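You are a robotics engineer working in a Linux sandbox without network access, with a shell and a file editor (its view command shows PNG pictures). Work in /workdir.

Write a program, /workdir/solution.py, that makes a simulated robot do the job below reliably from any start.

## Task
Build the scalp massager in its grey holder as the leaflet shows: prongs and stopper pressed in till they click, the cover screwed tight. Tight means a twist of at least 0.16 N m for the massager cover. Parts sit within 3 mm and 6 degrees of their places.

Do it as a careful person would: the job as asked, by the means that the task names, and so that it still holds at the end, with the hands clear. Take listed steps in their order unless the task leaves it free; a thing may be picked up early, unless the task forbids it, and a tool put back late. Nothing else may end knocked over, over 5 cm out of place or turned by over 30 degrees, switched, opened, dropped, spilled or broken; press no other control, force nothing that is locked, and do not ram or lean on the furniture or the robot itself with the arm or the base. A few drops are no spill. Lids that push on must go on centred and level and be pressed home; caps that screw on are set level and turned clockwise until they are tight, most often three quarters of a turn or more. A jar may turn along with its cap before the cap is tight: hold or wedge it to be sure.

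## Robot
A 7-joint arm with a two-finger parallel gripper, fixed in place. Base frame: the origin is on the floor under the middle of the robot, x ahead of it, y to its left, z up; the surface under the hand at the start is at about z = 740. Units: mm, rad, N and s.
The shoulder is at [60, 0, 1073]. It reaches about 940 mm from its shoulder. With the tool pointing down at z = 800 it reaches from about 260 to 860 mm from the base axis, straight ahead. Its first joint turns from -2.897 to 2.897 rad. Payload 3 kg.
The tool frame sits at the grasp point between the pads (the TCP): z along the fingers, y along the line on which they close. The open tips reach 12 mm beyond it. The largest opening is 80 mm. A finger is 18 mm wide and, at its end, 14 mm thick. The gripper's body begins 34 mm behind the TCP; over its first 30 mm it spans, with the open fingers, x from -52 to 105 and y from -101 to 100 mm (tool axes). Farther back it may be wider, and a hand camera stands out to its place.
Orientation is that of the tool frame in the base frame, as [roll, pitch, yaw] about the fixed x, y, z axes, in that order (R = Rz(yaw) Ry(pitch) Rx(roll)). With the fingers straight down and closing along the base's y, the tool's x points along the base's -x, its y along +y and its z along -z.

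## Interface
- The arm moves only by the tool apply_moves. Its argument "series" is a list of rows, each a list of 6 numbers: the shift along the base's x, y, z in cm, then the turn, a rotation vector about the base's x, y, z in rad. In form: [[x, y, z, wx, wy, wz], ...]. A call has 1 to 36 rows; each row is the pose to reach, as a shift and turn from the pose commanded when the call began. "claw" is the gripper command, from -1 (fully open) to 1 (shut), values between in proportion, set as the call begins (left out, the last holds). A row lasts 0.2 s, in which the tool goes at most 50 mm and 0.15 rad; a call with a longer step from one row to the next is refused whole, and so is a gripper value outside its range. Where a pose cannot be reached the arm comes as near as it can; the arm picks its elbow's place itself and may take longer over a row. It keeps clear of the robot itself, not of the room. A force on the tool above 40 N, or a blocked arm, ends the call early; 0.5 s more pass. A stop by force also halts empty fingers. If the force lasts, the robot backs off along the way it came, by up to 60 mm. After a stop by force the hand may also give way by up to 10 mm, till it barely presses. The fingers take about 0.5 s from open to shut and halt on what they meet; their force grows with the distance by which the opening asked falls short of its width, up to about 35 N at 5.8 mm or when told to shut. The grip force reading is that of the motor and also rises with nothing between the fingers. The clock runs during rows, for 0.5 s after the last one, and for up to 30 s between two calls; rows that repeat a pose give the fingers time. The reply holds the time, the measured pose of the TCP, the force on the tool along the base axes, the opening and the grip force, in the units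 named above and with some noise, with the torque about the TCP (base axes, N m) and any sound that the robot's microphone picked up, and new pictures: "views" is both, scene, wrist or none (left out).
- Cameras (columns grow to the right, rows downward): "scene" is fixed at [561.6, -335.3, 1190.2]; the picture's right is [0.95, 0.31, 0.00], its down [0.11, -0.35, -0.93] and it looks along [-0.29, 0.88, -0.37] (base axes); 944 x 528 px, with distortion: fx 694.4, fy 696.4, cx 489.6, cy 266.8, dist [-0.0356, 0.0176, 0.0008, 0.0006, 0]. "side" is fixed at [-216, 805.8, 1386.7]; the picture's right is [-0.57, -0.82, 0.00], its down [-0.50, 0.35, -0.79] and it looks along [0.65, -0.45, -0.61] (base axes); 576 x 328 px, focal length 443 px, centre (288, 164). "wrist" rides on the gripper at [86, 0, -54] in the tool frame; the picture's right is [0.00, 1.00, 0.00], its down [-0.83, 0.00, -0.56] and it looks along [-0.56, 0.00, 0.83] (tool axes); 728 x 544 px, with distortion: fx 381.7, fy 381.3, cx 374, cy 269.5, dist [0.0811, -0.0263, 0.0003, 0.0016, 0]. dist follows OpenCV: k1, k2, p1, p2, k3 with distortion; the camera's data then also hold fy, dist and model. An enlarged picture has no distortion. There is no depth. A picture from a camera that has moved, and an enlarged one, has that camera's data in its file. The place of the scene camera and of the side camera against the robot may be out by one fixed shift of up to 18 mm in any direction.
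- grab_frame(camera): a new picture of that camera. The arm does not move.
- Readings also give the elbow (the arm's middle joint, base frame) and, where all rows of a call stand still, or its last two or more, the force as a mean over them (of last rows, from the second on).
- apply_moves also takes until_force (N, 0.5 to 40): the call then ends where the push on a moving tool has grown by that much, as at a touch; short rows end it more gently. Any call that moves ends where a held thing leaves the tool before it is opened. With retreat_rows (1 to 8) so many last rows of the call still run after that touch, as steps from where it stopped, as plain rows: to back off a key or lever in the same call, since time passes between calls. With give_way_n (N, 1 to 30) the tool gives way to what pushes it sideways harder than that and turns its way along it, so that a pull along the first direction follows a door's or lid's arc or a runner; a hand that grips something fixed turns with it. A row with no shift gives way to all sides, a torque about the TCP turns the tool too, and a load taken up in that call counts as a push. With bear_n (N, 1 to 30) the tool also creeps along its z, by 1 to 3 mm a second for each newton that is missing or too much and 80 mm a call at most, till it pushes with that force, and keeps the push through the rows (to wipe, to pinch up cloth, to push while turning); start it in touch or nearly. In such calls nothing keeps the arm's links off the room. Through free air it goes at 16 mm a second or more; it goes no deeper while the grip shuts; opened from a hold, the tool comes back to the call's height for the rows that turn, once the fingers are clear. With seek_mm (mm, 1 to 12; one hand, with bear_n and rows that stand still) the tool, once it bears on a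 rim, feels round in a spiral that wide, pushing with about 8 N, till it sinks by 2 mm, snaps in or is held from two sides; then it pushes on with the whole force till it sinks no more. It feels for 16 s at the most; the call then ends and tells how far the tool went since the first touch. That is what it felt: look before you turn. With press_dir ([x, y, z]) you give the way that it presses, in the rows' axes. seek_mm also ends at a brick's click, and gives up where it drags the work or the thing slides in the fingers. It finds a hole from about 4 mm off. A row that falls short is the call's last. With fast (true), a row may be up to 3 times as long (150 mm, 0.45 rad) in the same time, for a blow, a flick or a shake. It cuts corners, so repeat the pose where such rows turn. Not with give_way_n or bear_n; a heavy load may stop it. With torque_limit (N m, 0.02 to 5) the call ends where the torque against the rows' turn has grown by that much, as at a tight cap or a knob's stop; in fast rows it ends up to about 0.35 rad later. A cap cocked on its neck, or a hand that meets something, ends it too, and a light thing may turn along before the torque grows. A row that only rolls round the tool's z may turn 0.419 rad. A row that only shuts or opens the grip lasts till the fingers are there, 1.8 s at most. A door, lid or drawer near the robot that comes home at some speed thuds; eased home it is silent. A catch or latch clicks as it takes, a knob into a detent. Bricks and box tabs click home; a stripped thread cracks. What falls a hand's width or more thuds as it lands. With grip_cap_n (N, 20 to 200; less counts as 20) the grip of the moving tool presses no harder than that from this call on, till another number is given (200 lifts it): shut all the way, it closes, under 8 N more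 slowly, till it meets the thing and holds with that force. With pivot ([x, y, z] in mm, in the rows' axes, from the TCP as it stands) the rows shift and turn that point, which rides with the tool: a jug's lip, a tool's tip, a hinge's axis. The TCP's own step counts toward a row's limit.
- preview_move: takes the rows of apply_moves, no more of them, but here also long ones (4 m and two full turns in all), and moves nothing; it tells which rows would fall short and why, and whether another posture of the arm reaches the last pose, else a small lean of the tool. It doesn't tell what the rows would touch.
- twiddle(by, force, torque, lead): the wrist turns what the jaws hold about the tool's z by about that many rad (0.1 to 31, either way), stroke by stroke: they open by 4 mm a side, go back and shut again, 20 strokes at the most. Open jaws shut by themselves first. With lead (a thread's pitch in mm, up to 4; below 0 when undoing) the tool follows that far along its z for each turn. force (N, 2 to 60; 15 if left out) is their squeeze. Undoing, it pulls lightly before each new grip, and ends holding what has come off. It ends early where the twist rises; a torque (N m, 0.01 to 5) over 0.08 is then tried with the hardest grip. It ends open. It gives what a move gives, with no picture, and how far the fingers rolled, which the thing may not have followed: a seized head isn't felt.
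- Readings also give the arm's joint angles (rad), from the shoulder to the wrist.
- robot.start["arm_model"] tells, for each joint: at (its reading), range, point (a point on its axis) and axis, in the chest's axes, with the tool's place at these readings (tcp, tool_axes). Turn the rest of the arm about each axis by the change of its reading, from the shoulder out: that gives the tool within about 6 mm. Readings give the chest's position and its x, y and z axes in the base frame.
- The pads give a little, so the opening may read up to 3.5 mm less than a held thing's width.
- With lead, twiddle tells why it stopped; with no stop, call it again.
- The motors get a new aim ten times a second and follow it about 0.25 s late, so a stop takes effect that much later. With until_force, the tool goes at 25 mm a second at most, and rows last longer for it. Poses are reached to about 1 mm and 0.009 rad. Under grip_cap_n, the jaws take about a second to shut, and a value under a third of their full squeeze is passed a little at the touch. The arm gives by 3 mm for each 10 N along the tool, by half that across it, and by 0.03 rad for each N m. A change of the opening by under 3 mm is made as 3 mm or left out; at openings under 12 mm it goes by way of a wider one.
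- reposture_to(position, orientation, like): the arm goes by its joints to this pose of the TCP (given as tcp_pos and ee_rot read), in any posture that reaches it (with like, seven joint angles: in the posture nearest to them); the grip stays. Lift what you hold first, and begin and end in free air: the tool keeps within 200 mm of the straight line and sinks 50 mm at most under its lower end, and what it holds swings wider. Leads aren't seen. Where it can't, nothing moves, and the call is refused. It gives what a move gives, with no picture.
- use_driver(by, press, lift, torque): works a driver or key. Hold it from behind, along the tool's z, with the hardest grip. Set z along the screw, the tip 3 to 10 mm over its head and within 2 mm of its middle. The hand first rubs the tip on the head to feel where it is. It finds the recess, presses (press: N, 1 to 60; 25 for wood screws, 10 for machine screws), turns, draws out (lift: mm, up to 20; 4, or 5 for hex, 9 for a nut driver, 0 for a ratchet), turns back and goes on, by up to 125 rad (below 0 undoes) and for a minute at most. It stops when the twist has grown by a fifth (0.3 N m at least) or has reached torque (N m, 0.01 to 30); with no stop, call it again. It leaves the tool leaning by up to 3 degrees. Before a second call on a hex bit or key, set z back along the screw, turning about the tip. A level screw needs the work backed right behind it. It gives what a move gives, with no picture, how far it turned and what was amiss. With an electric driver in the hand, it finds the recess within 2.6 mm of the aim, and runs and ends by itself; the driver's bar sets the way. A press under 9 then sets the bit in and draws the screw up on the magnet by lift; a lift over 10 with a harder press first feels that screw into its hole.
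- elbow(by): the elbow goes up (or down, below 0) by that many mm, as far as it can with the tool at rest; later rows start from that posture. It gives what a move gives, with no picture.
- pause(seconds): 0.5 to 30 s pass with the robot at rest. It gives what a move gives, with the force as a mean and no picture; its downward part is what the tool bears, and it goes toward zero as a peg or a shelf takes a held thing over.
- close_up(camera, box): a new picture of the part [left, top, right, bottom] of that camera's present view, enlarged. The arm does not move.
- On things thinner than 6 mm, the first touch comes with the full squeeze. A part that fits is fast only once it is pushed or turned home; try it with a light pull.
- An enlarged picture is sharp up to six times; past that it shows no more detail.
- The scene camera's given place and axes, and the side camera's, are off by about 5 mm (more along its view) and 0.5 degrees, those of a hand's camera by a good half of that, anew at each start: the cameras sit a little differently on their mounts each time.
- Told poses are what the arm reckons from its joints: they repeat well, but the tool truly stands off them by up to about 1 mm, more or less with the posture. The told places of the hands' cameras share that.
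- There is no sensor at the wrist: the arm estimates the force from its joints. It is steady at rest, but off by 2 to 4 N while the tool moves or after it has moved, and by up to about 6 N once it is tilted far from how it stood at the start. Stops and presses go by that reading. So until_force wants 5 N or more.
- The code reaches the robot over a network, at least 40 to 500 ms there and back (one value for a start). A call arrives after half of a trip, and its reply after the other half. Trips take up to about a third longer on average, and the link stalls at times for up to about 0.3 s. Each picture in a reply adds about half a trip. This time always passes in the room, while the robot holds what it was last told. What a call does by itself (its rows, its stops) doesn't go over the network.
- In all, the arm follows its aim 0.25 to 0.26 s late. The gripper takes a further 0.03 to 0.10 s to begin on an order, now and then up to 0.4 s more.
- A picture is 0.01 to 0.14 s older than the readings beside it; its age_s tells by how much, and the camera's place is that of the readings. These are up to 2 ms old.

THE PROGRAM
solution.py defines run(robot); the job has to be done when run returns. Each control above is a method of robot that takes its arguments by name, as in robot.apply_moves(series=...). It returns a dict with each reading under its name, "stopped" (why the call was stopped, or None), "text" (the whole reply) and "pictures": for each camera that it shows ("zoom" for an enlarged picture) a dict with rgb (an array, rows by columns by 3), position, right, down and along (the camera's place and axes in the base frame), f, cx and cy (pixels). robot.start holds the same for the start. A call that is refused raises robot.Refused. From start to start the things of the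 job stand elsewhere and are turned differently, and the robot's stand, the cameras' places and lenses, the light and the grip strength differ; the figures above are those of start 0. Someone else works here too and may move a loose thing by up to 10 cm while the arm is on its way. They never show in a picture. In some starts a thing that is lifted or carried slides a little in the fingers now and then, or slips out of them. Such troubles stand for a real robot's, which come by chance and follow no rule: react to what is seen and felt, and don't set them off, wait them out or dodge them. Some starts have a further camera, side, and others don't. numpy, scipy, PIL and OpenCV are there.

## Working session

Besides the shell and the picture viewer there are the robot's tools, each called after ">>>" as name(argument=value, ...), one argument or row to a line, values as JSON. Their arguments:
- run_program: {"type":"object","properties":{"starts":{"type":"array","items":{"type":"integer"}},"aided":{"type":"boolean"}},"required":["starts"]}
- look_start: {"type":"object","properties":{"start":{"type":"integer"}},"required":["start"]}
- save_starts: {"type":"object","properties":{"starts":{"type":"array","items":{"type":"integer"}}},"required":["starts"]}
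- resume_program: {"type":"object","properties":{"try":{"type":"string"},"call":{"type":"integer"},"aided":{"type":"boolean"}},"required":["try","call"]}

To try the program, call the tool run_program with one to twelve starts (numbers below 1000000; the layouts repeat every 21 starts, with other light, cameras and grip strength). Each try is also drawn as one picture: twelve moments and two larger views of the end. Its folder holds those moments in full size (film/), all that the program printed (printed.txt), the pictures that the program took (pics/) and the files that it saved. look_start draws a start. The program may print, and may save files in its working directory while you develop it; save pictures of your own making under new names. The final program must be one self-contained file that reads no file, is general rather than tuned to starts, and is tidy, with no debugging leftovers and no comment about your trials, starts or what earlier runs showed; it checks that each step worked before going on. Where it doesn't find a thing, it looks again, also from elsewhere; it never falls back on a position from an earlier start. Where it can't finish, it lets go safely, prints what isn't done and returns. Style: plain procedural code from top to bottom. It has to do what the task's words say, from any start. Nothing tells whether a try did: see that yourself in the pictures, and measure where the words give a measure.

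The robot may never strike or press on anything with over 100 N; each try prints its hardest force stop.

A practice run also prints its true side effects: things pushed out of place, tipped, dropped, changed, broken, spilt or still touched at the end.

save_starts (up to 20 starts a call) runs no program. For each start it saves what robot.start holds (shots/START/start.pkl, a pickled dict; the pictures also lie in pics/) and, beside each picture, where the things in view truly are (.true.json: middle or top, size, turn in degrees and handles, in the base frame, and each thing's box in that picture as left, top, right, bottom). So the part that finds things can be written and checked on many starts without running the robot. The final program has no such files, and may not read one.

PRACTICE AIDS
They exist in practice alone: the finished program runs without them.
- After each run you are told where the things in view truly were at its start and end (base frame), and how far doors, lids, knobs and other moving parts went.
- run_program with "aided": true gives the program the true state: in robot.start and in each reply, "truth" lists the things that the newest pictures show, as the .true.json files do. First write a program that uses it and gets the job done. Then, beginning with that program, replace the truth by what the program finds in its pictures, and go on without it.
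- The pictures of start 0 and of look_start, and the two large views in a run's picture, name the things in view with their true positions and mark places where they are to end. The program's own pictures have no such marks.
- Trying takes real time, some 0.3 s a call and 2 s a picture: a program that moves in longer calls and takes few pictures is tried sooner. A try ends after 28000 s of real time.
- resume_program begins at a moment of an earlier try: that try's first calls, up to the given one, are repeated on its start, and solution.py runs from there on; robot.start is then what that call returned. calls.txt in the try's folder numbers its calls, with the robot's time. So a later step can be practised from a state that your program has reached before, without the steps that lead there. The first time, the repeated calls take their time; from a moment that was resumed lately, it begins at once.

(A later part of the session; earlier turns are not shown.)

```bash
cd /workdir; ls dev; wc -l dev/[a-k]_*.py; cat dev/mk.sh; cat dev/a_head.py dev/b_kin.py dev/c_shapes.py
```

```text
a_head.py
b_kin.py
c_shapes.py
ch.py
collect.py
d_vision.py
e_search.py
ed.py
f_room.py
g_motion.py
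h_survey.py
i_grasps.py
j_handling.py
k_job.py
lib.py
lint.py
lm.py
meas.py
meas2.py
meas3.py
meas4.py
mk.sh
mont.py
sol_025.txt
sv.py
t1.py
t2.py
t3.py
t4.py
t5.py
t6.py
t7.py
t8.py
t9.py
tr.sh
x0.py
z_cal.py
z_log.py
z_res.py
z_survey.py
z_x1.py
   92 dev/a_head.py
   64 dev/b_kin.py
  120 dev/c_shapes.py
  183 dev/d_vision.py
  198 dev/e_search.py
  157 dev/f_room.py
  106 dev/g_motion.py
  162 dev/h_survey.py
  259 dev/i_grasps.py
  305 dev/j_handling.py
  288 dev/k_job.py
 1934 total
#!/bin/bash
cd /workdir; cat dev/[a-w]_*.py dev/z_log.py "$@" > solution.py; python3 -m py_compile solution.py
python3 dev/lint.py
"""Build the scalp massager in its holder: plate, five prongs, tank, cover, stopper.

Lengths are in mm, and poses are 4 x 4 matrices in the base frame.
"""
import itertools
from functools import cache

import cv2
import numpy as np
from scipy.ndimage import binary_erosion, map_coordinates
from scipy.spatial.transform import Rotation

TABLE = 740.0
UP = np.array([0.0, 0.0, 1.0])

arm = {}     # the robot, its model and its latest readings
world = {}   # what the pictures have shown so far


class Trouble(Exception):
    """A step did not go as planned; it may be tried again after a new look."""


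# ---------------------------------------------------------------- poses

def pose(position=(0, 0, 0), axes=np.eye(3)):
    result = np.eye(4)
    result[:3, :3], result[:3, 3] = axes, position
    return result


def turn(axis, degrees):
    return pose(axes=cv2.Rodrigues(np.radians(degrees) * np.eye(3)['xyz'.index(axis)])[0])


def flat(x, y, z, yaw=0.0):
    return pose((x, y, z)) @ turn('z', yaw)


def raised(place, height):
    return pose(UP * height) @ place


def apply(place, points):
    """Points in the frame of one pose, or of each of a stack of poses, in base coordinates."""
    points = np.asarray(points, float)
    origin = place[..., :3, 3] if points.ndim == 1 else place[..., None, :3, 3]
    return points @ np.swapaxes(place[..., :3, :3], -1, -2) + origin


def inv(place):
    return np.linalg.inv(place)


def unit(vector):
    return vector / (np.linalg.norm(vector, axis=-1, keepdims=True) + 1e-12)


def bearing(vector):
    return np.degrees(np.arctan2(vector[1], vector[0]))


def heading(yaw):
    return turn('z', yaw)[:3, 0]


def apart(one, other):
    """The distance (mm) and the angle (rad) between two poses."""
    angle = Rotation.from_matrix(one[:3, :3] @ other[:3, :3].T).magnitude()
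    return np.linalg.norm(one[:3, 3] - other[:3, 3]), angle


def lean(place):
    """Degrees between a pose's z axis and the vertical."""
    return np.degrees(np.arccos(np.clip(place[2, 2], -1, 1)))


def hand_down(position, yaw, tilt=0.0, roll=0.0):
    """A tool pose with the fingers down and the camera toward yaw; a tilt above 0 raises the camera."""
    return flat(*position, yaw) @ turn('x', 180 + roll) @ turn('y', tilt)


def between(start, end, shares):
    """Poses on the straight way from start to end."""
    shares = np.asarray(shares, float)[:, None]
    spin = Rotation.from_matrix(end[:3, :3] @ start[:3, :3].T).as_rotvec()
    result = np.tile(start, (len(shares), 1, 1))
    result[:, :3, :3] = Rotation.from_rotvec(shares * spin).as_matrix() @ start[:3, :3]
    result[:, :3, 3] += shares * (end[:3, 3] - start[:3, 3])
    return result


# ---------------------------------------------------------------- the arm's kinematics

def learn_arm(start):
    model = start['arm_model']
    chest = pose(start['chest position'], np.array(start['chest axes']).T)
    arm['zero'] = np.array(model['at'])
    arm['low'], arm['high'] = np.array(model['range']).T
    arm['points'] = apply(chest, model['point'])
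    arm['axes'] = unit(np.array(model['axis']) @ chest[:3, :3].T)
    arm['zero tool'] = pose(start['tcp_pos'], Rotation.from_euler('xyz', start['ee_rot']).as_matrix())


def forward(joints):
    """For a stack of postures: a point on each joint's axis, the axes, and the tool poses."""
    link = np.tile(np.eye(4), (len(joints), 1, 1))
    points, axes = [], []
    for j, (point, axis) in enumerate(zip(arm['points'], arm['axes'])):
        points.append(apply(link, point))
        axes.append(link[:, :3, :3] @ axis)
        step = np.tile(np.eye(4), (len(joints), 1, 1))
        step[:, :3, :3] = Rotation.from_rotvec((joints[:, j] - arm['zero'][j])[:, None] * axis).as_matrix()
        step[:, :3, 3] = point - step[:, :3, :3] @ point
        link = link @ step
    return np.stack(points, 1), np.stack(axes, 1), link @ arm['zero tool']


def joint_room(joints):
    """How far each posture stays from the joints' ends and from a stretched elbow (rad)."""
    room = np.minimum(joints - arm['low'], arm['high'] - joints).min(-1)
    return np.minimum(room, joints[..., 3] - 0.5)


def solve(targets, joints, steps=8, relax=False):
    """Postures for a stack of tool poses by the least joint motion, and whether they get there.

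    With relax, the spare freedom is used to keep the joints off their ends and the elbow up.
    """
    joints = np.array(joints, float)
    for step in range(steps + 1):
        points, axes, tools = forward(joints)
        spin = Rotation.from_matrix(targets[..., :3, :3] @ np.swapaxes(tools[:, :3, :3], 1, 2)).as_rotvec()
        error = np.c_[(targets[..., :3, 3] - tools[:, :3, 3]) / 300, spin]
        if step == steps:
            return joints, np.linalg.norm(error, axis=1) < 0.004
        jacobian = np.concatenate([np.cross(axes, tools[:, None, :3, 3] - points) / 300, axes], 2)
        across = np.swapaxes(jacobian, 1, 2)
        inverse = jacobian @ np.linalg.inv(across @ jacobian + 0.001 * np.eye(6))
        change = (inverse @ error[..., None])[..., 0]
        if relax and step < steps - 6:
            wish = np.exp(4 * (arm['low'] - joints)) - np.exp(4 * (joints - arm['high']))
            wish[:, 2] -= 0.08 * joints[:, 2]
            change += wish - (inverse @ across @ wish[..., None])[..., 0]
        change /= np.maximum(1, np.abs(change).max(1, keepdims=True) / 0.4)
        joints = np.clip(joints + change, arm['low'], arm['high'])


def seed_postures(target):
    swing = np.radians(bearing(target[:3, 3] - arm['points'][0]))
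    seeds = [[swing + side, 0.5, -1.2 * side, 1.9, bend, 0.8, roll]
             for side, bend in ((0, 0), (0.6, 1.2), (-0.6, -1.2), (0.5, -1.2), (-0.5, 1.2))
             for roll in (1.0, -1.0, -2.8)]
    return np.array(seeds + [arm['joints']])



# ---------------------------------------------------------------- shapes

def turned(profile, x=0.0, y=0.0):
    """A round solid about an upright axis, from rows of (z, inner radius, outer radius)."""
    return {'middle': (x, y), 'half': (1, 1), 'round': True, 'profile': np.array(profile, float)}


def disc(radius, z, x=0.0, y=0.0):
    return turned([(z, 0, radius), (z + 0.1, 0, radius)], x, y)


def box(x, y, z, hollow=False):
    """A box from the ranges of its coordinates; a hollow one cuts into the solids listed before it."""
    return {'middle': (np.mean(x), np.mean(y)), 'half': (np.ptp(x) / 2, np.ptp(y) / 2), 'round': False,
            'profile': np.array([(min(z), hollow, 1), (max(z), hollow, 1)], float)}


HOLES = [(0, 0), (16.3, 16.3), (-16.3, 16.3), (-16.3, -16.3), (16.3, -16.3)]
SEAT = 44.0          # the plate's underside above the holder's
FLOOR = 4.6          # the plate's floor above its underside
PRONG_LENGTH = 32.5  # from the collar to the tip
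STOPPER_ON_BLOCK = flat(102, 0, 40)

# A part's z axis points up once it is built in, and its origin lies in the face that it then rests on.
SHAPES = {
    'holder': [box((-55.6, 55.6), (-55.6, 55.6), (0.8, 4.9)),
               turned([(4.9, 36, 47.8), (SEAT, 36, 47.8), (SEAT, 41.7, 47.8), (48.2, 41.7, 47.8), (49, 41.7, 46.6)]),
               box((-50, 50), (-8.3, 8.3), (SEAT, 50), hollow=True)],
    'plate': [turned([(0, 0, 39.6), (1.2, 0, 40.7), (FLOOR, 0, 40.7), (FLOOR, 34.8, 36.4), (14.6, 34.8, 36.4)]),
              box((43, 55.2), (-6, 6), (0, 14.5)), box((-55.2, -43), (-6, 6), (0, 14.5)),
              box((-44, 44), (-6, 6), (0, FLOOR))],
    'prong': [turned([(-30.8, 0, 1.8), (-30, 0, 2.5), (-27.5, 0, 3.5), (-12, 0, 4.8), (0, 0, 4.8), (0, 0, 7.0),
                      (3.5, 0, 7.1), (3.5, 0, 5.5), (15.9, 0, 5.5), (16.6, 0, 4.9)])],
    'tank': [turned([(0, 0, 32.4), (1.3, 0, 33.55), (38, 0, 33.55), (46, 0, 10.6), (72, 0, 10.6)])],
    'cover': [turned([(0, 37.5, 41), (6, 37.5, 40.5), (40, 37.5, 40.4), (42.2, 35, 39.3), (50, 12.6, 21.6),
                      (66.7, 12.6, 21.6), (67.6, 12.6, 20.8)])],
    'stopper': [turned([(-8, 0, 4.8), (-6, 0, 6.5), (0, 0, 6.5), (0, 0, 10.45), (13, 0, 10.45), (13.9, 0, 9.4)])],
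    'block': [box((-88, 122), (-28, 28), (0, 3)), box((-88, 122), (-21, 21), (3, 40))],
    'leaflet': [box((-210, 210), (0, 2), (0, 297))],
    'plate holes': [disc(5.15, FLOOR, *hole) for hole in HOLES],
    'block holes': [disc(5.15, 40, 34 * k) for k in range(-2, 3)],
    'tank mouth': [disc(7.0, 72)],
}
SHAPES['head'] = [turned(SHAPES['prong'][0]['profile'][5:])]
SHAPES['heads'] = [turned(SHAPES['head'][0]['profile'] + (FLOOR, 0, 0), *hole) for hole in HOLES]

HAND_BODY = [box((-17, 17), (-100, 100), (-60, -34)), box((-25, 25), (-100, 100), (-100, -60)),
             box((-52, -17), (-16, 16), (-80, -45)), box((17, 76), (-10, 10), (-90, -62)),
             box((76, 98), (-13, 13), (-81, -49)), box((98, 108), (-13, 13), (-75, -57)),
             box((-42, 42), (-95, 95), (-160, -100))]


def fingers(opening):
    return [box((-9.5, 9.5), (side * opening / 2, side * (opening / 2 + thickness)), z)
            for side in (-1, 1)
            for thickness, z in ((15, (-6, 12)), (18.5, (-11, -6)), (22, (-17, -11)), (25.5, (-34, -17)))]


def inside(solids, points):
    result = np.zeros(points.shape[:-1], bool)
    for solid in solids:
        z, inner, outer = solid['profile'].T
        level = (points[..., 2] >= z[0]) & (points[..., 2] <= z[-1])
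        some = points[level]
        across = np.abs(some[:, :2] - solid['middle']) / solid['half']
        size = np.hypot(*across.T) if solid['round'] else np.maximum(*across.T)
        result[level] = np.where(size < np.interp(some[:, 2], z, outer),
                                 size >= np.interp(some[:, 2], z, inner), result[level])
    return result


def corners(solid):
    """The solid's surface as a grid of vertices: along its profile, and round its axis."""
    rows = solid['profile']
    path = np.r_[rows[:, [2, 0]], rows[::-1, [1, 0]]]
    path = path[np.abs(path - np.roll(path, 1, 0)).sum(1) > 0]
    angles = np.linspace(0, 2 * np.pi, 60, endpoint=False)
    ring = np.c_[np.cos(angles), np.sin(angles)] if solid['round'] else [(1, 1), (-1, 1), (-1, -1), (1, -1)]
    xy = path[:, None, :1] * np.multiply(ring, solid['half']) + solid['middle']
    return np.dstack([xy, np.repeat(path[:, 1:], len(ring), 1)])


@cache
def creases(kind):
    """Points on the edges between a shape's facets: place, direction, and both facets' normals."""
    found = []
    for grid in map(corners, SHAPES[kind]):
        onward, around = np.roll(grid, -1, 0) - grid, np.roll(grid, -1, 1) - grid
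        normals = unit(np.cross(around + np.roll(around, -1, 0), onward))
        for edges, axis in ((onward, 1), (around, 0)):
            flats = [a.reshape(-1, 3) for a in (grid, edges, normals, np.roll(normals, 1, axis))]
            for k, (start, edge, one, other) in enumerate(zip(*flats)):
                share = np.linalg.norm(edge) / 2.0
                count = round(share) if share > 1 else int(k * share % 1 < share)
                found += [(start + edge * (i + 0.5) / count, unit(edge), one, other) for i in range(count)]
    points, _, one, other = found = np.array(found).swapaxes(0, 1)
    return found[:, inside(SHAPES[kind], points - 0.03 * (one + other))]


@cache
def skin(kind):
    """Points a millimetre apart all over a shape's surface."""
    vertices = np.concatenate([corners(solid).reshape(-1, 3) for solid in SHAPES[kind]])
    axes = [np.linspace(low + 0.01, high - 0.01, int(high - low) + 2)
            for low, high in zip(vertices.min(0), vertices.max(0))]
    grid = np.stack(np.meshgrid(*axes), -1)
    filled = inside(SHAPES[kind], grid)
    return grid[filled & ~binary_erosion(filled)]


def box_skin(boxes, spacing):
    found = []
    for vertices in (corners(solid).reshape(-1, 3) for solid in boxes):
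        low, high = vertices.min(0), vertices.max(0)
        axes = [np.linspace(a, b, int((b - a) / spacing) + 2) for a, b in zip(low, high)]
        grid = np.stack(np.meshgrid(*axes), -1).reshape(-1, 3)
        found.append(grid[((grid == low) | (grid == high)).any(1)])
    return np.concatenate(found)
```

```bash
cd /workdir; cat dev/d_vision.py dev/e_search.py
```

```text
# ---------------------------------------------------------------- pictures and outlines

CAMERA_IN_TOOL = np.array([86.0, 0.0, -54.0])
WOOD = np.array([200.0, 172.0, 130.0])   # every picture is scaled so that the table has this colour

# Each of these is above zero where a pixel has the thing's colour.
COLOURS = {
    'holder': lambda r, g, b: np.minimum(25 - (r - b), 0.8 * (150 - g)),
    'plate': lambda r, g, b: np.minimum(0.5 * (r - 95), 2 * (b - 0.8 * r)),
    'prong': lambda r, g, b: r + b - 2.15 * g - 6,
    'head': lambda r, g, b: r + b - 2.15 * g - 6,
    'heads': lambda r, g, b: r + b - 2.15 * g - 6,
    'tank': lambda r, g, b: np.minimum(1.5 * r - 1.2 * g - b - 3, 3 * (g - b)),
    'cover': lambda r, g, b: g - 1.15 * r - 6,
    'stopper': lambda r, g, b: np.minimum(0.5 * (r - 95), 2 * (b - 0.8 * r)),
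    'leaflet': lambda r, g, b: b - 0.8 * r + 5,
    'plate holes': lambda r, g, b: hollows(b, 0.8),
    'block holes': lambda r, g, b: hollows(r, 0.5),
    'tank mouth': lambda r, g, b: hollows(r, 0.8),
}
LOOKS = {'plate': ('plate', 'plate holes'), 'block': ('block holes',), 'tank': ('tank', 'tank mouth')}


def hollows(image, share):
    """Above zero in spots that are darker than this share of their surroundings."""
    return share * cv2.morphologyEx(image.copy(), cv2.MORPH_CLOSE, np.ones((71, 71))) - image


def is_wood(rgb):
    red, green, blue = np.moveaxis(np.log(rgb + 8), -1, 0)
    return (np.abs(red - green - 0.16) < 0.24) & (np.abs(green - blue - 0.36) < 0.24)


def develop(shot):
    """A picture of the wrist camera, freed from distortion and from colour cast."""
    lens = np.array([[shot['f'], 0, shot['cx']], [0, shot['fy'], shot['cy']], [0, 0, 1]])
    rgb = cv2.GaussianBlur(shot['rgb'].astype(np.float32), (0, 0), 0.8)
    rgb = cv2.undistort(rgb, lens, np.array(shot['dist']))
    wood = is_wood(rgb)
    if wood.mean() > 0.03:
        arm['gain'] = (WOOD / np.median(rgb[wood], 0)).astype(np.float32)
    told = pose(shot['position'], np.array([shot['right'], shot['down'], shot['along']]).T)
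    return {'rgb': rgb * arm['gain'], 'lens': lens, 'told': told, 'tool': arm['tool'], 'opening': arm['opening']}


def colour(picture, kind):
    if kind not in picture:
        picture[kind] = COLOURS[kind](*np.moveaxis(picture['rgb'], -1, 0))
    return picture[kind]


def camera(picture):
    return picture['told'] @ arm['mount']


def pixels(picture, points):
    seen = apply(inv(camera(picture)), points) @ picture['lens'].T
    return seen[..., :2] / np.maximum(seen[..., 2:], 1e-3)


def on_level(picture, spots, height):
    """Where the rays through these pixels meet a level plane."""
    eye = camera(picture)
    rays = np.c_[spots, np.ones(len(spots))] @ inv(picture['lens']).T @ eye[:3, :3].T
    return eye[:3, 3] + rays * (height - eye[2, 3]) / np.minimum(rays[:, 2:], -1e-3)


def sample(image, spots, outside=np.nan):
    return map_coordinates(image, [spots[..., 1], spots[..., 0]], order=1, cval=outside)


def blocked(picture, points, things):
    """Which points are out of the picture, or behind the fingers or one of these things."""
    eye = camera(picture)[:3, 3]
    hidden = np.isnan(sample(picture['rgb'][..., 0], pixels(picture, points)))
    ways = unit(eye - points)[:, None]
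    near_eye = eye - ways * np.arange(50, 125, 2.0)[:, None]
    before = np.arange(50, 125, 2.0) < np.linalg.norm(eye - points, axis=1)[:, None]
    hidden |= (inside(fingers(picture['opening'] - 1), apply(inv(picture['tool']), near_eye)) & before).any(1)
    for thing in things:
        local = apply(inv(thing['place']), points[:, None] + ways * np.arange(2, 100, 2.0)[:, None])
        if np.linalg.norm(local[:, ::8], axis=2).min(initial=999) < 140:
            hidden |= inside(SHAPES[thing['kind']], local).any(1)
    return hidden


def outline(kind, place, picture):
    """Points on a thing's outline as the camera sees it, and the way out of the thing at each."""
    points, along, one, other = creases(kind)
    rays = points - apply(inv(place), camera(picture)[:3, 3])
    rim = (rays * one).sum(1) * (rays * other).sum(1) < 0
    points, rays, between_facets = points[rim], unit(rays[rim]), (one + other)[rim]
    out = unit(np.cross(along[rim], rays))
    out *= np.sign((out * between_facets).sum(1, keepdims=True))
    steps = np.r_[np.arange(-70, 70, 2.5), np.arange(-4.4, 4.5, 0.8)][:, None]
    free = ~inside(SHAPES[kind], (points + 0.3 * out)[:, None] + rays[:, None] * steps).any(1)
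    return apply(place, points[free]), out[free] @ place[:3, :3].T


def edges(kind, place, picture, others, reach):
    """The visible outline: its points, the ways out, and how far out (mm) the picture has the edge.

    The last is NaN where no edge of the thing's colour lies within reach. The fourth result is the
    size of a pixel at each point.
    """
    found = []
    for look in LOOKS.get(kind, [kind]):
        points, out = outline(look, place, picture)
        things = list(others) + [{'kind': kind, 'place': place}] * (look != kind)
        seen = ~blocked(picture, points + 0.7 * out + 0.5 * UP, things) & ~blocked(picture, points - 0.7 * out + 0.5 * UP, things)
        points, out = points[seen], out[seen]
        size = 1 / np.linalg.norm(pixels(picture, points + out) - pixels(picture, points), axis=1)
        found.append((points, out, nearest_edge(picture, look, points, out, size, reach), size))
    return [np.concatenate(part) for part in zip(*found)]


def nearest_edge(picture, look, points, out, size, reach):
    span = int(2 * reach / np.median(size)) + 4 if len(points) else 4
    steps = np.arange(-span - 4, span + 5) / 2
    lines = points[:, None] + (size[:, None] * steps)[..., None] * out[:, None]
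    values = sample(colour(picture, look), pixels(picture, lines))
    within, beyond = values[:, :-8], values[:, 8:]
    fall = values[:, 3:-5] - values[:, 5:-3]
    worth = np.where((within > 0) & (beyond < 0.3 * within) & (within - beyond > 14), fall, 0)
    peak = (fall >= np.roll(fall, 1, 1)) & (fall >= np.roll(fall, -1, 1))
    worth = (worth * peak * np.exp(-(steps[4:-4] * 2 / span) ** 2))[:, 1:-1]
    best, rows = np.nan_to_num(worth).argmax(1) + 1, np.arange(len(points))
    a, b, c = (fall[rows, best + k] for k in (-1, 0, 1))
    offset = (steps[4:-4][best] + (c - a) / (4 * (2 * b - a - c) + 1e-6)) * size
    return np.where(worth[rows, best - 1] > 0, offset, np.nan)


def leverage(points, out, frame):
    """How far each point moves outward as its thing shifts (mm) and turns (degrees) in a frame."""
    out = out @ frame[:3, :3]
    return np.c_[out, np.radians(np.cross(apply(inv(frame), points), out))]


def nudge(step):
    return pose(step[:3], Rotation.from_rotvec(step[3:], degrees=True).as_matrix())


def robust_step(matches, spread, done, reach, worth=25):
    """The least-squares step from matches (leverage, offsets, pixel sizes) and a prior of this spread.

    Neighbouring matches err alike, so all of them together count as no more than worth.
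    """
    rows, offsets, sizes = (np.concatenate(part) for part in zip(*matches))
    found = np.isfinite(offsets)
    rows, offsets, sizes = rows[found], offsets[found], sizes[found]
    prior = np.diag(1 / np.maximum(spread, 1e-3) ** 2)
    step = np.zeros(len(spread))
    for scale in (reach, reach / 2, reach / 4, reach / 6):
        misfit = (offsets - rows @ step) / np.maximum(scale, 0.6 * sizes)
        weights = 1 / (1 + misfit ** 2) ** 2 / (0.5 * sizes) ** 2 / max(1, len(rows) / worth)
        step = np.linalg.solve(rows.T * weights @ rows + prior, rows.T * weights @ offsets - prior @ done)
    return step


def fit(kind, guess, pictures, spread, others=(), reach=6.0, frame=None):
    """The pose near a guess whose outline agrees best with the pictures, and the share that agrees.

    spread: how far the guess may be off, along (mm) and about (degrees) the axes of the frame, which
    are those of the base through the thing's origin unless given.
    """
    frame = pose(guess[:3, 3]) if frame is None else frame
    done = np.zeros(6)
    for reach in np.geomspace(reach, 1.2, 4 + int(reach / 4)):
        moved = frame @ nudge(done)
        found = [edges(kind, moved @ inv(frame) @ guess, picture, others, reach) for picture in pictures]
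        matches = [(leverage(points, out, moved), offsets, sizes) for points, out, offsets, sizes in found]
        done = done + robust_step(matches, np.array(spread, float), done, reach)
    place = frame @ nudge(done) @ inv(frame) @ guess
    return place, agreement(kind, place, pictures, others)


def agreement(kind, place, pictures, others=()):
    """The share of a thing's visible outline that the pictures bear out; little counts where little shows."""
    found = [edges(kind, place, picture, others, 1.5) for picture in pictures]
    good = np.concatenate([np.abs(offsets) < 0.3 + 2 * sizes for _, _, offsets, sizes in found])
    return good.sum() / max(len(good), 0.6 * len(outline(LOOKS.get(kind, [kind])[0], place, pictures[0])[0]), 1)


# ---------------------------------------------------------------- finding things on the table

SPAN = 500   # the maps reach this far to each side of world['middle']

# A way of resting: the pose over the ground, the height that is best told from above, and the turns worth trying.
PLATE_FLAT = (np.eye(4), 9, range(0, 180, 10))
PRONG_LYING = (flat(8, 0, 6.9) @ turn('y', 83), 7, range(0, 180, 12))
TANK_UPRIGHT = (np.eye(4), 38, [0])
TANK_LYING = (flat(-30, 0, 33.55) @ turn('y', 90), 34, range(0, 360, 15))
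COVER_UPRIGHT = (np.eye(4), 42, [0])
COVER_LYING = (flat(-30, 0, 40.7) @ turn('y', 90), 41, range(0, 360, 15))
STOPPER_UPRIGHT = (flat(0, 0, 8), 22, [0])
STOPPER_LYING = (flat(-4, 0, 10.45) @ turn('y', 90), 11, range(0, 360, 20))
STOPPER_OVERTURNED = (flat(0, 0, 13.9) @ turn('y', 180), 14, [0])

# How each thing may rest, on what (None for the table) and how high that ground is; the usual way comes first.
RESTING = {
    'holder': [((np.eye(4), 6, range(0, 90, 10)), None, 0)],
    'leaflet': [((turn('x', -27), 0, range(0, 360, 6)), None, 0)],
    'block': [((np.eye(4), 40, range(0, 180, 4)), None, 0)],
    'plate': [(PLATE_FLAT, None, 0), (PLATE_FLAT, 'holder', SEAT + 3)],
    'prong': [(PRONG_LYING, None, 0), (PRONG_LYING, 'block', 40), (PRONG_LYING, 'holder', SEAT + FLOOR)],
    'tank': [(TANK_UPRIGHT, None, 0), (TANK_LYING, None, 0), (TANK_UPRIGHT, 'holder', SEAT + 10)],
    'cover': [(COVER_UPRIGHT, None, 0), (COVER_LYING, None, 0), (COVER_UPRIGHT, 'holder', SEAT + 15)],
    'stopper': [(STOPPER_UPRIGHT, 'block', 32)] + [
        (way, *ground) for way in (STOPPER_UPRIGHT, STOPPER_LYING, STOPPER_OVERTURNED)
        for ground in ((None, 0), ('block', 40))],
}
# What the view from above leaves open.
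VARIANTS = {'prong': [turn('z', 0), turn('z', 180)], 'leaflet': [pose((x, 0, 0)) for x in (-90, -45, 0, 45, 90)]}
CONVINCING = {'holder': 0.7, 'leaflet': 0.35, 'block': 0.45, 'stopper': 0.55, 'plate': 0.55, 'tank': 0.4, 'cover': 0.4,
              'prong': 0.6}


def cells(points, size):
    """Row and column of the map cell under each point."""
    index = np.clip(np.rint((points[..., :2] - world['middle'][:2] + SPAN) / size), 0, 2 * SPAN // size)
    return index[..., 0].astype(int), index[..., 1].astype(int)


def cell_points(size, height=TABLE):
    steps = np.arange(-SPAN, SPAN + 1, size)
    return np.stack(np.meshgrid(steps, steps, [0], indexing='ij'), -1)[:, :, 0] + [*world['middle'][:2], height]


def top_view(pictures, test, height, size):
    """For each map cell at this height, the share of the pictures that show it and pass the test there."""
    grid, layers = cell_points(size, height), []
    for picture in pictures:
        image = np.where(picture['rgb'].any(-1), test(picture), np.nan).astype(np.float32)
        for solid in fingers(picture['opening']):
            spots = pixels(picture, apply(picture['tool'], corners(solid).reshape(-1, 3)))
            cv2.fillConvexPoly(image, cv2.convexHull(spots.astype(np.int32)), np.nan)
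        layers.append(sample(image, pixels(picture, grid)))
    return np.nansum(layers, 0) / np.maximum(np.isfinite(layers).sum(0), 1)


def round_kernel(radius):
    return cv2.getStructuringElement(cv2.MORPH_ELLIPSE, (2 * int(radius) + 1,) * 2)


def stamp(look, place, size):
    """A filter that answers with 1 where a thing, turned as given, is seen from above."""
    spots = np.rint(apply(place, skin(look))[:, :2] / size).astype(int)
    half = np.abs(spots).max() + 3
    shape = np.zeros((2 * half + 1,) * 2, np.float32)
    shape[tuple((spots + half).T)] = 1
    band = cv2.dilate(shape, round_kernel(2)) - shape
    if look == 'leaflet':   # it hides what is behind it
        band *= size * np.tensordot(place[:2, 1], np.indices(shape.shape) - half, 1) < 40
    return shape / shape.sum() - band / band.sum()


def ground_under(points):
    """The height of the table, or of what stands on it, closely under each point."""
    columns = points[:, None] - np.arange(0, 16, 0.25)[:, None] * UP
    filled = np.zeros(columns.shape[:2], bool)
    for thing in known('holder', 'block', 'plate'):
        filled |= inside(SHAPES[thing['kind']], apply(inv(thing['place']), columns))
    return np.where(filled & ~filled[:, :1], columns[..., 2] + 0.1, TABLE).max(1)


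def lie_down(place):
    """The pose in which a prong comes to rest here."""
    way = heading(bearing(place[:3, 2]))
    z, _, radius = SHAPES['prong'][0]['profile'].T
    ground = ground_under(np.array([*place[:2, 3], max(place[2, 3], TABLE + 7)]) + z[:, None] * way)
    slopes = np.linspace(-0.2, 0.4, 61)
    heights = (ground + radius - slopes[:, None] * (z + 5)).max(1)
    slope = slopes[heights.argmin()]
    return flat(*place[:2, 3], heights.min() + 5 * slope, bearing(way)) @ turn('y', 90 - np.degrees(np.arcsin(slope)))


def fit_resting(kind, guess, pictures, others, reach):
    """Fit a thing that rests as guessed; one that has been in the hand may also have come down askew."""
    if kind == 'prong':
        rough, _ = fit(kind, lie_down(guess), pictures, (reach, reach, 3, 4, 4, 15), others, reach)
        place, quality = fit(kind, lie_down(rough), pictures, (2, 2, 0.5, 2, 2, 5), others, 2)
        place = lie_down(place)
    else:
        spread = (reach, reach, 7 if kind == 'holder' else 0.7, 0, 0, 10)
        place, quality = fit(kind, guess, pictures, spread, others, reach)
    if quality < 0.8 and kind in arm['handled']:
        askew = fit(kind, guess, pictures, (reach, reach, 5, 8, 8, 10), others, reach + 2)
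        if askew[1] > max(quality + 0.15, 0.65):
            return askew
    return place, quality


def known(*kinds, but=None):
    return [thing for thing in world['things'] if thing is not but and (not kinds or thing['kind'] in kinds)]


def loose(*kinds):
    return [thing for thing in known(*kinds) if not thing['set']]


def forget(thing):
    world['things'] = known(but=thing)


def near(things, kind, place):
    """How many of these things are of this kind and at this place."""
    middle = middle_of({'kind': kind, 'place': place})
    return sum(thing['kind'] == kind and np.linalg.norm(middle_of(thing) - middle) < 6 for thing in things)


def sightings(kind, resting, pictures, count):
    """Up to count things of this kind, resting like this, that the pictures show and that aren't known yet."""
    (rest, height, yaws), support, ground = resting
    look = LOOKS.get(kind, [kind])[0]
    size = {'leaflet': 8, 'holder': 4}.get(kind, 2)
    share = top_view(pictures, lambda picture: colour(picture, look) > 0, TABLE + ground + height, size)
    if kind == 'prong':
        share -= cv2.morphologyEx(share, cv2.MORPH_OPEN, round_kernel(9))
    share *= world['area'][::size // 2, ::size // 2]
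    for thing in known(kind):
        share = erase(share, thing, size)
    allowed = np.ones_like(share)
    if support:
        allowed -= erase(allowed, known(support)[0], size, 40 if support == 'holder' else 3) if known(support) else 1
    if kind == 'leaflet':   # it faces the holder
        allowed = np.array([(cell_points(size) - world['middle']) @ heading(yaw + 90) > 0 for yaw in yaws])
    stamps, found = [stamp(look, turn('z', yaw) @ rest, size) for yaw in yaws], []
    for _ in range(count + 4):
        scores = allowed * [cv2.filter2D(share, -1, each, borderType=cv2.BORDER_CONSTANT) for each in stamps]
        if len(found) == count or scores.max() < 0.08:
            break
        k, *cell = np.unravel_index(scores.argmax(), scores.shape)
        spot = flat(*cell_points(size)[tuple(cell)][:2], TABLE + ground, yaws[k])
        guesses = [spot @ variant @ rest for variant in VARIANTS.get(kind, [np.eye(4)])]
        fits = [fit_resting(kind, guess, pictures, known() + found, 3 * size) for guess in guesses]
        place, quality = max(fits, key=second)
        dbg('     try', kind, show(place), round(scores.max(), 2), round(quality, 2)) if DEBUG or quality < CONVINCING[kind] or kind in arm['handled'] else 0  # DEV
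        quality -= max(0, 0.25 - scores.max()) + 0.1 * near(arm['mistaken'], kind, place)
        convincing = quality > CONVINCING[kind] and not near(known() + found, kind, place)
        if convincing:
            found.append({'kind': kind, 'place': place, 'set': kind in ('holder', 'leaflet'), 'quality': quality})
        share = erase(share, {'kind': look, 'place': place if convincing else guesses[len(guesses) // 2]}, size)
    return found


def search(kind, pictures, count=1):
    """Add up to count things of this kind that the pictures show to the known ones."""
    ways = RESTING[kind] if 'clutter' in world else RESTING[kind][:1]
    found = [thing for resting in ways for thing in sightings(kind, resting, pictures, count)]
    found.sort(key=lambda thing: -thing['quality'])
    distinct = [thing for k, thing in enumerate(found) if not near(found[:k], kind, thing['place'])]
    world['things'] += distinct[:count]


def middle_of(thing):
    return apply(thing['place'], skin(thing['kind']).mean(0))


def second(pair):
    return pair[1]


def erase(image, thing, size, margin=3):
    covered = np.zeros(image.shape, np.uint8)
    covered[cells(apply(thing['place'], skin(thing['kind'])), size)] = 1
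    return image * (cv2.dilate(covered, round_kernel(margin / size)) == 0)


def map_table(pictures):
    """Where bare wood shows, and the table's extent."""
    wood = top_view(pictures, lambda picture: is_wood(picture['rgb']), TABLE, 2) > 0.15
    wood = cv2.morphologyEx(wood.astype(np.uint8), cv2.MORPH_OPEN, round_kernel(4))
    if not wood.any():
        raise Trouble('the table is not to be seen')
    _, labels, stats, _ = cv2.connectedComponentsWithStats(wood)
    top = labels == 1 + stats[1:, cv2.CC_STAT_AREA].argmax()
    world['wood'] = wood
    world['table'] = cv2.fillConvexPoly(np.zeros_like(wood), cv2.convexHull(cv2.findNonZero(top.astype(np.uint8))), 1)
    world['area'] = world['table']
```

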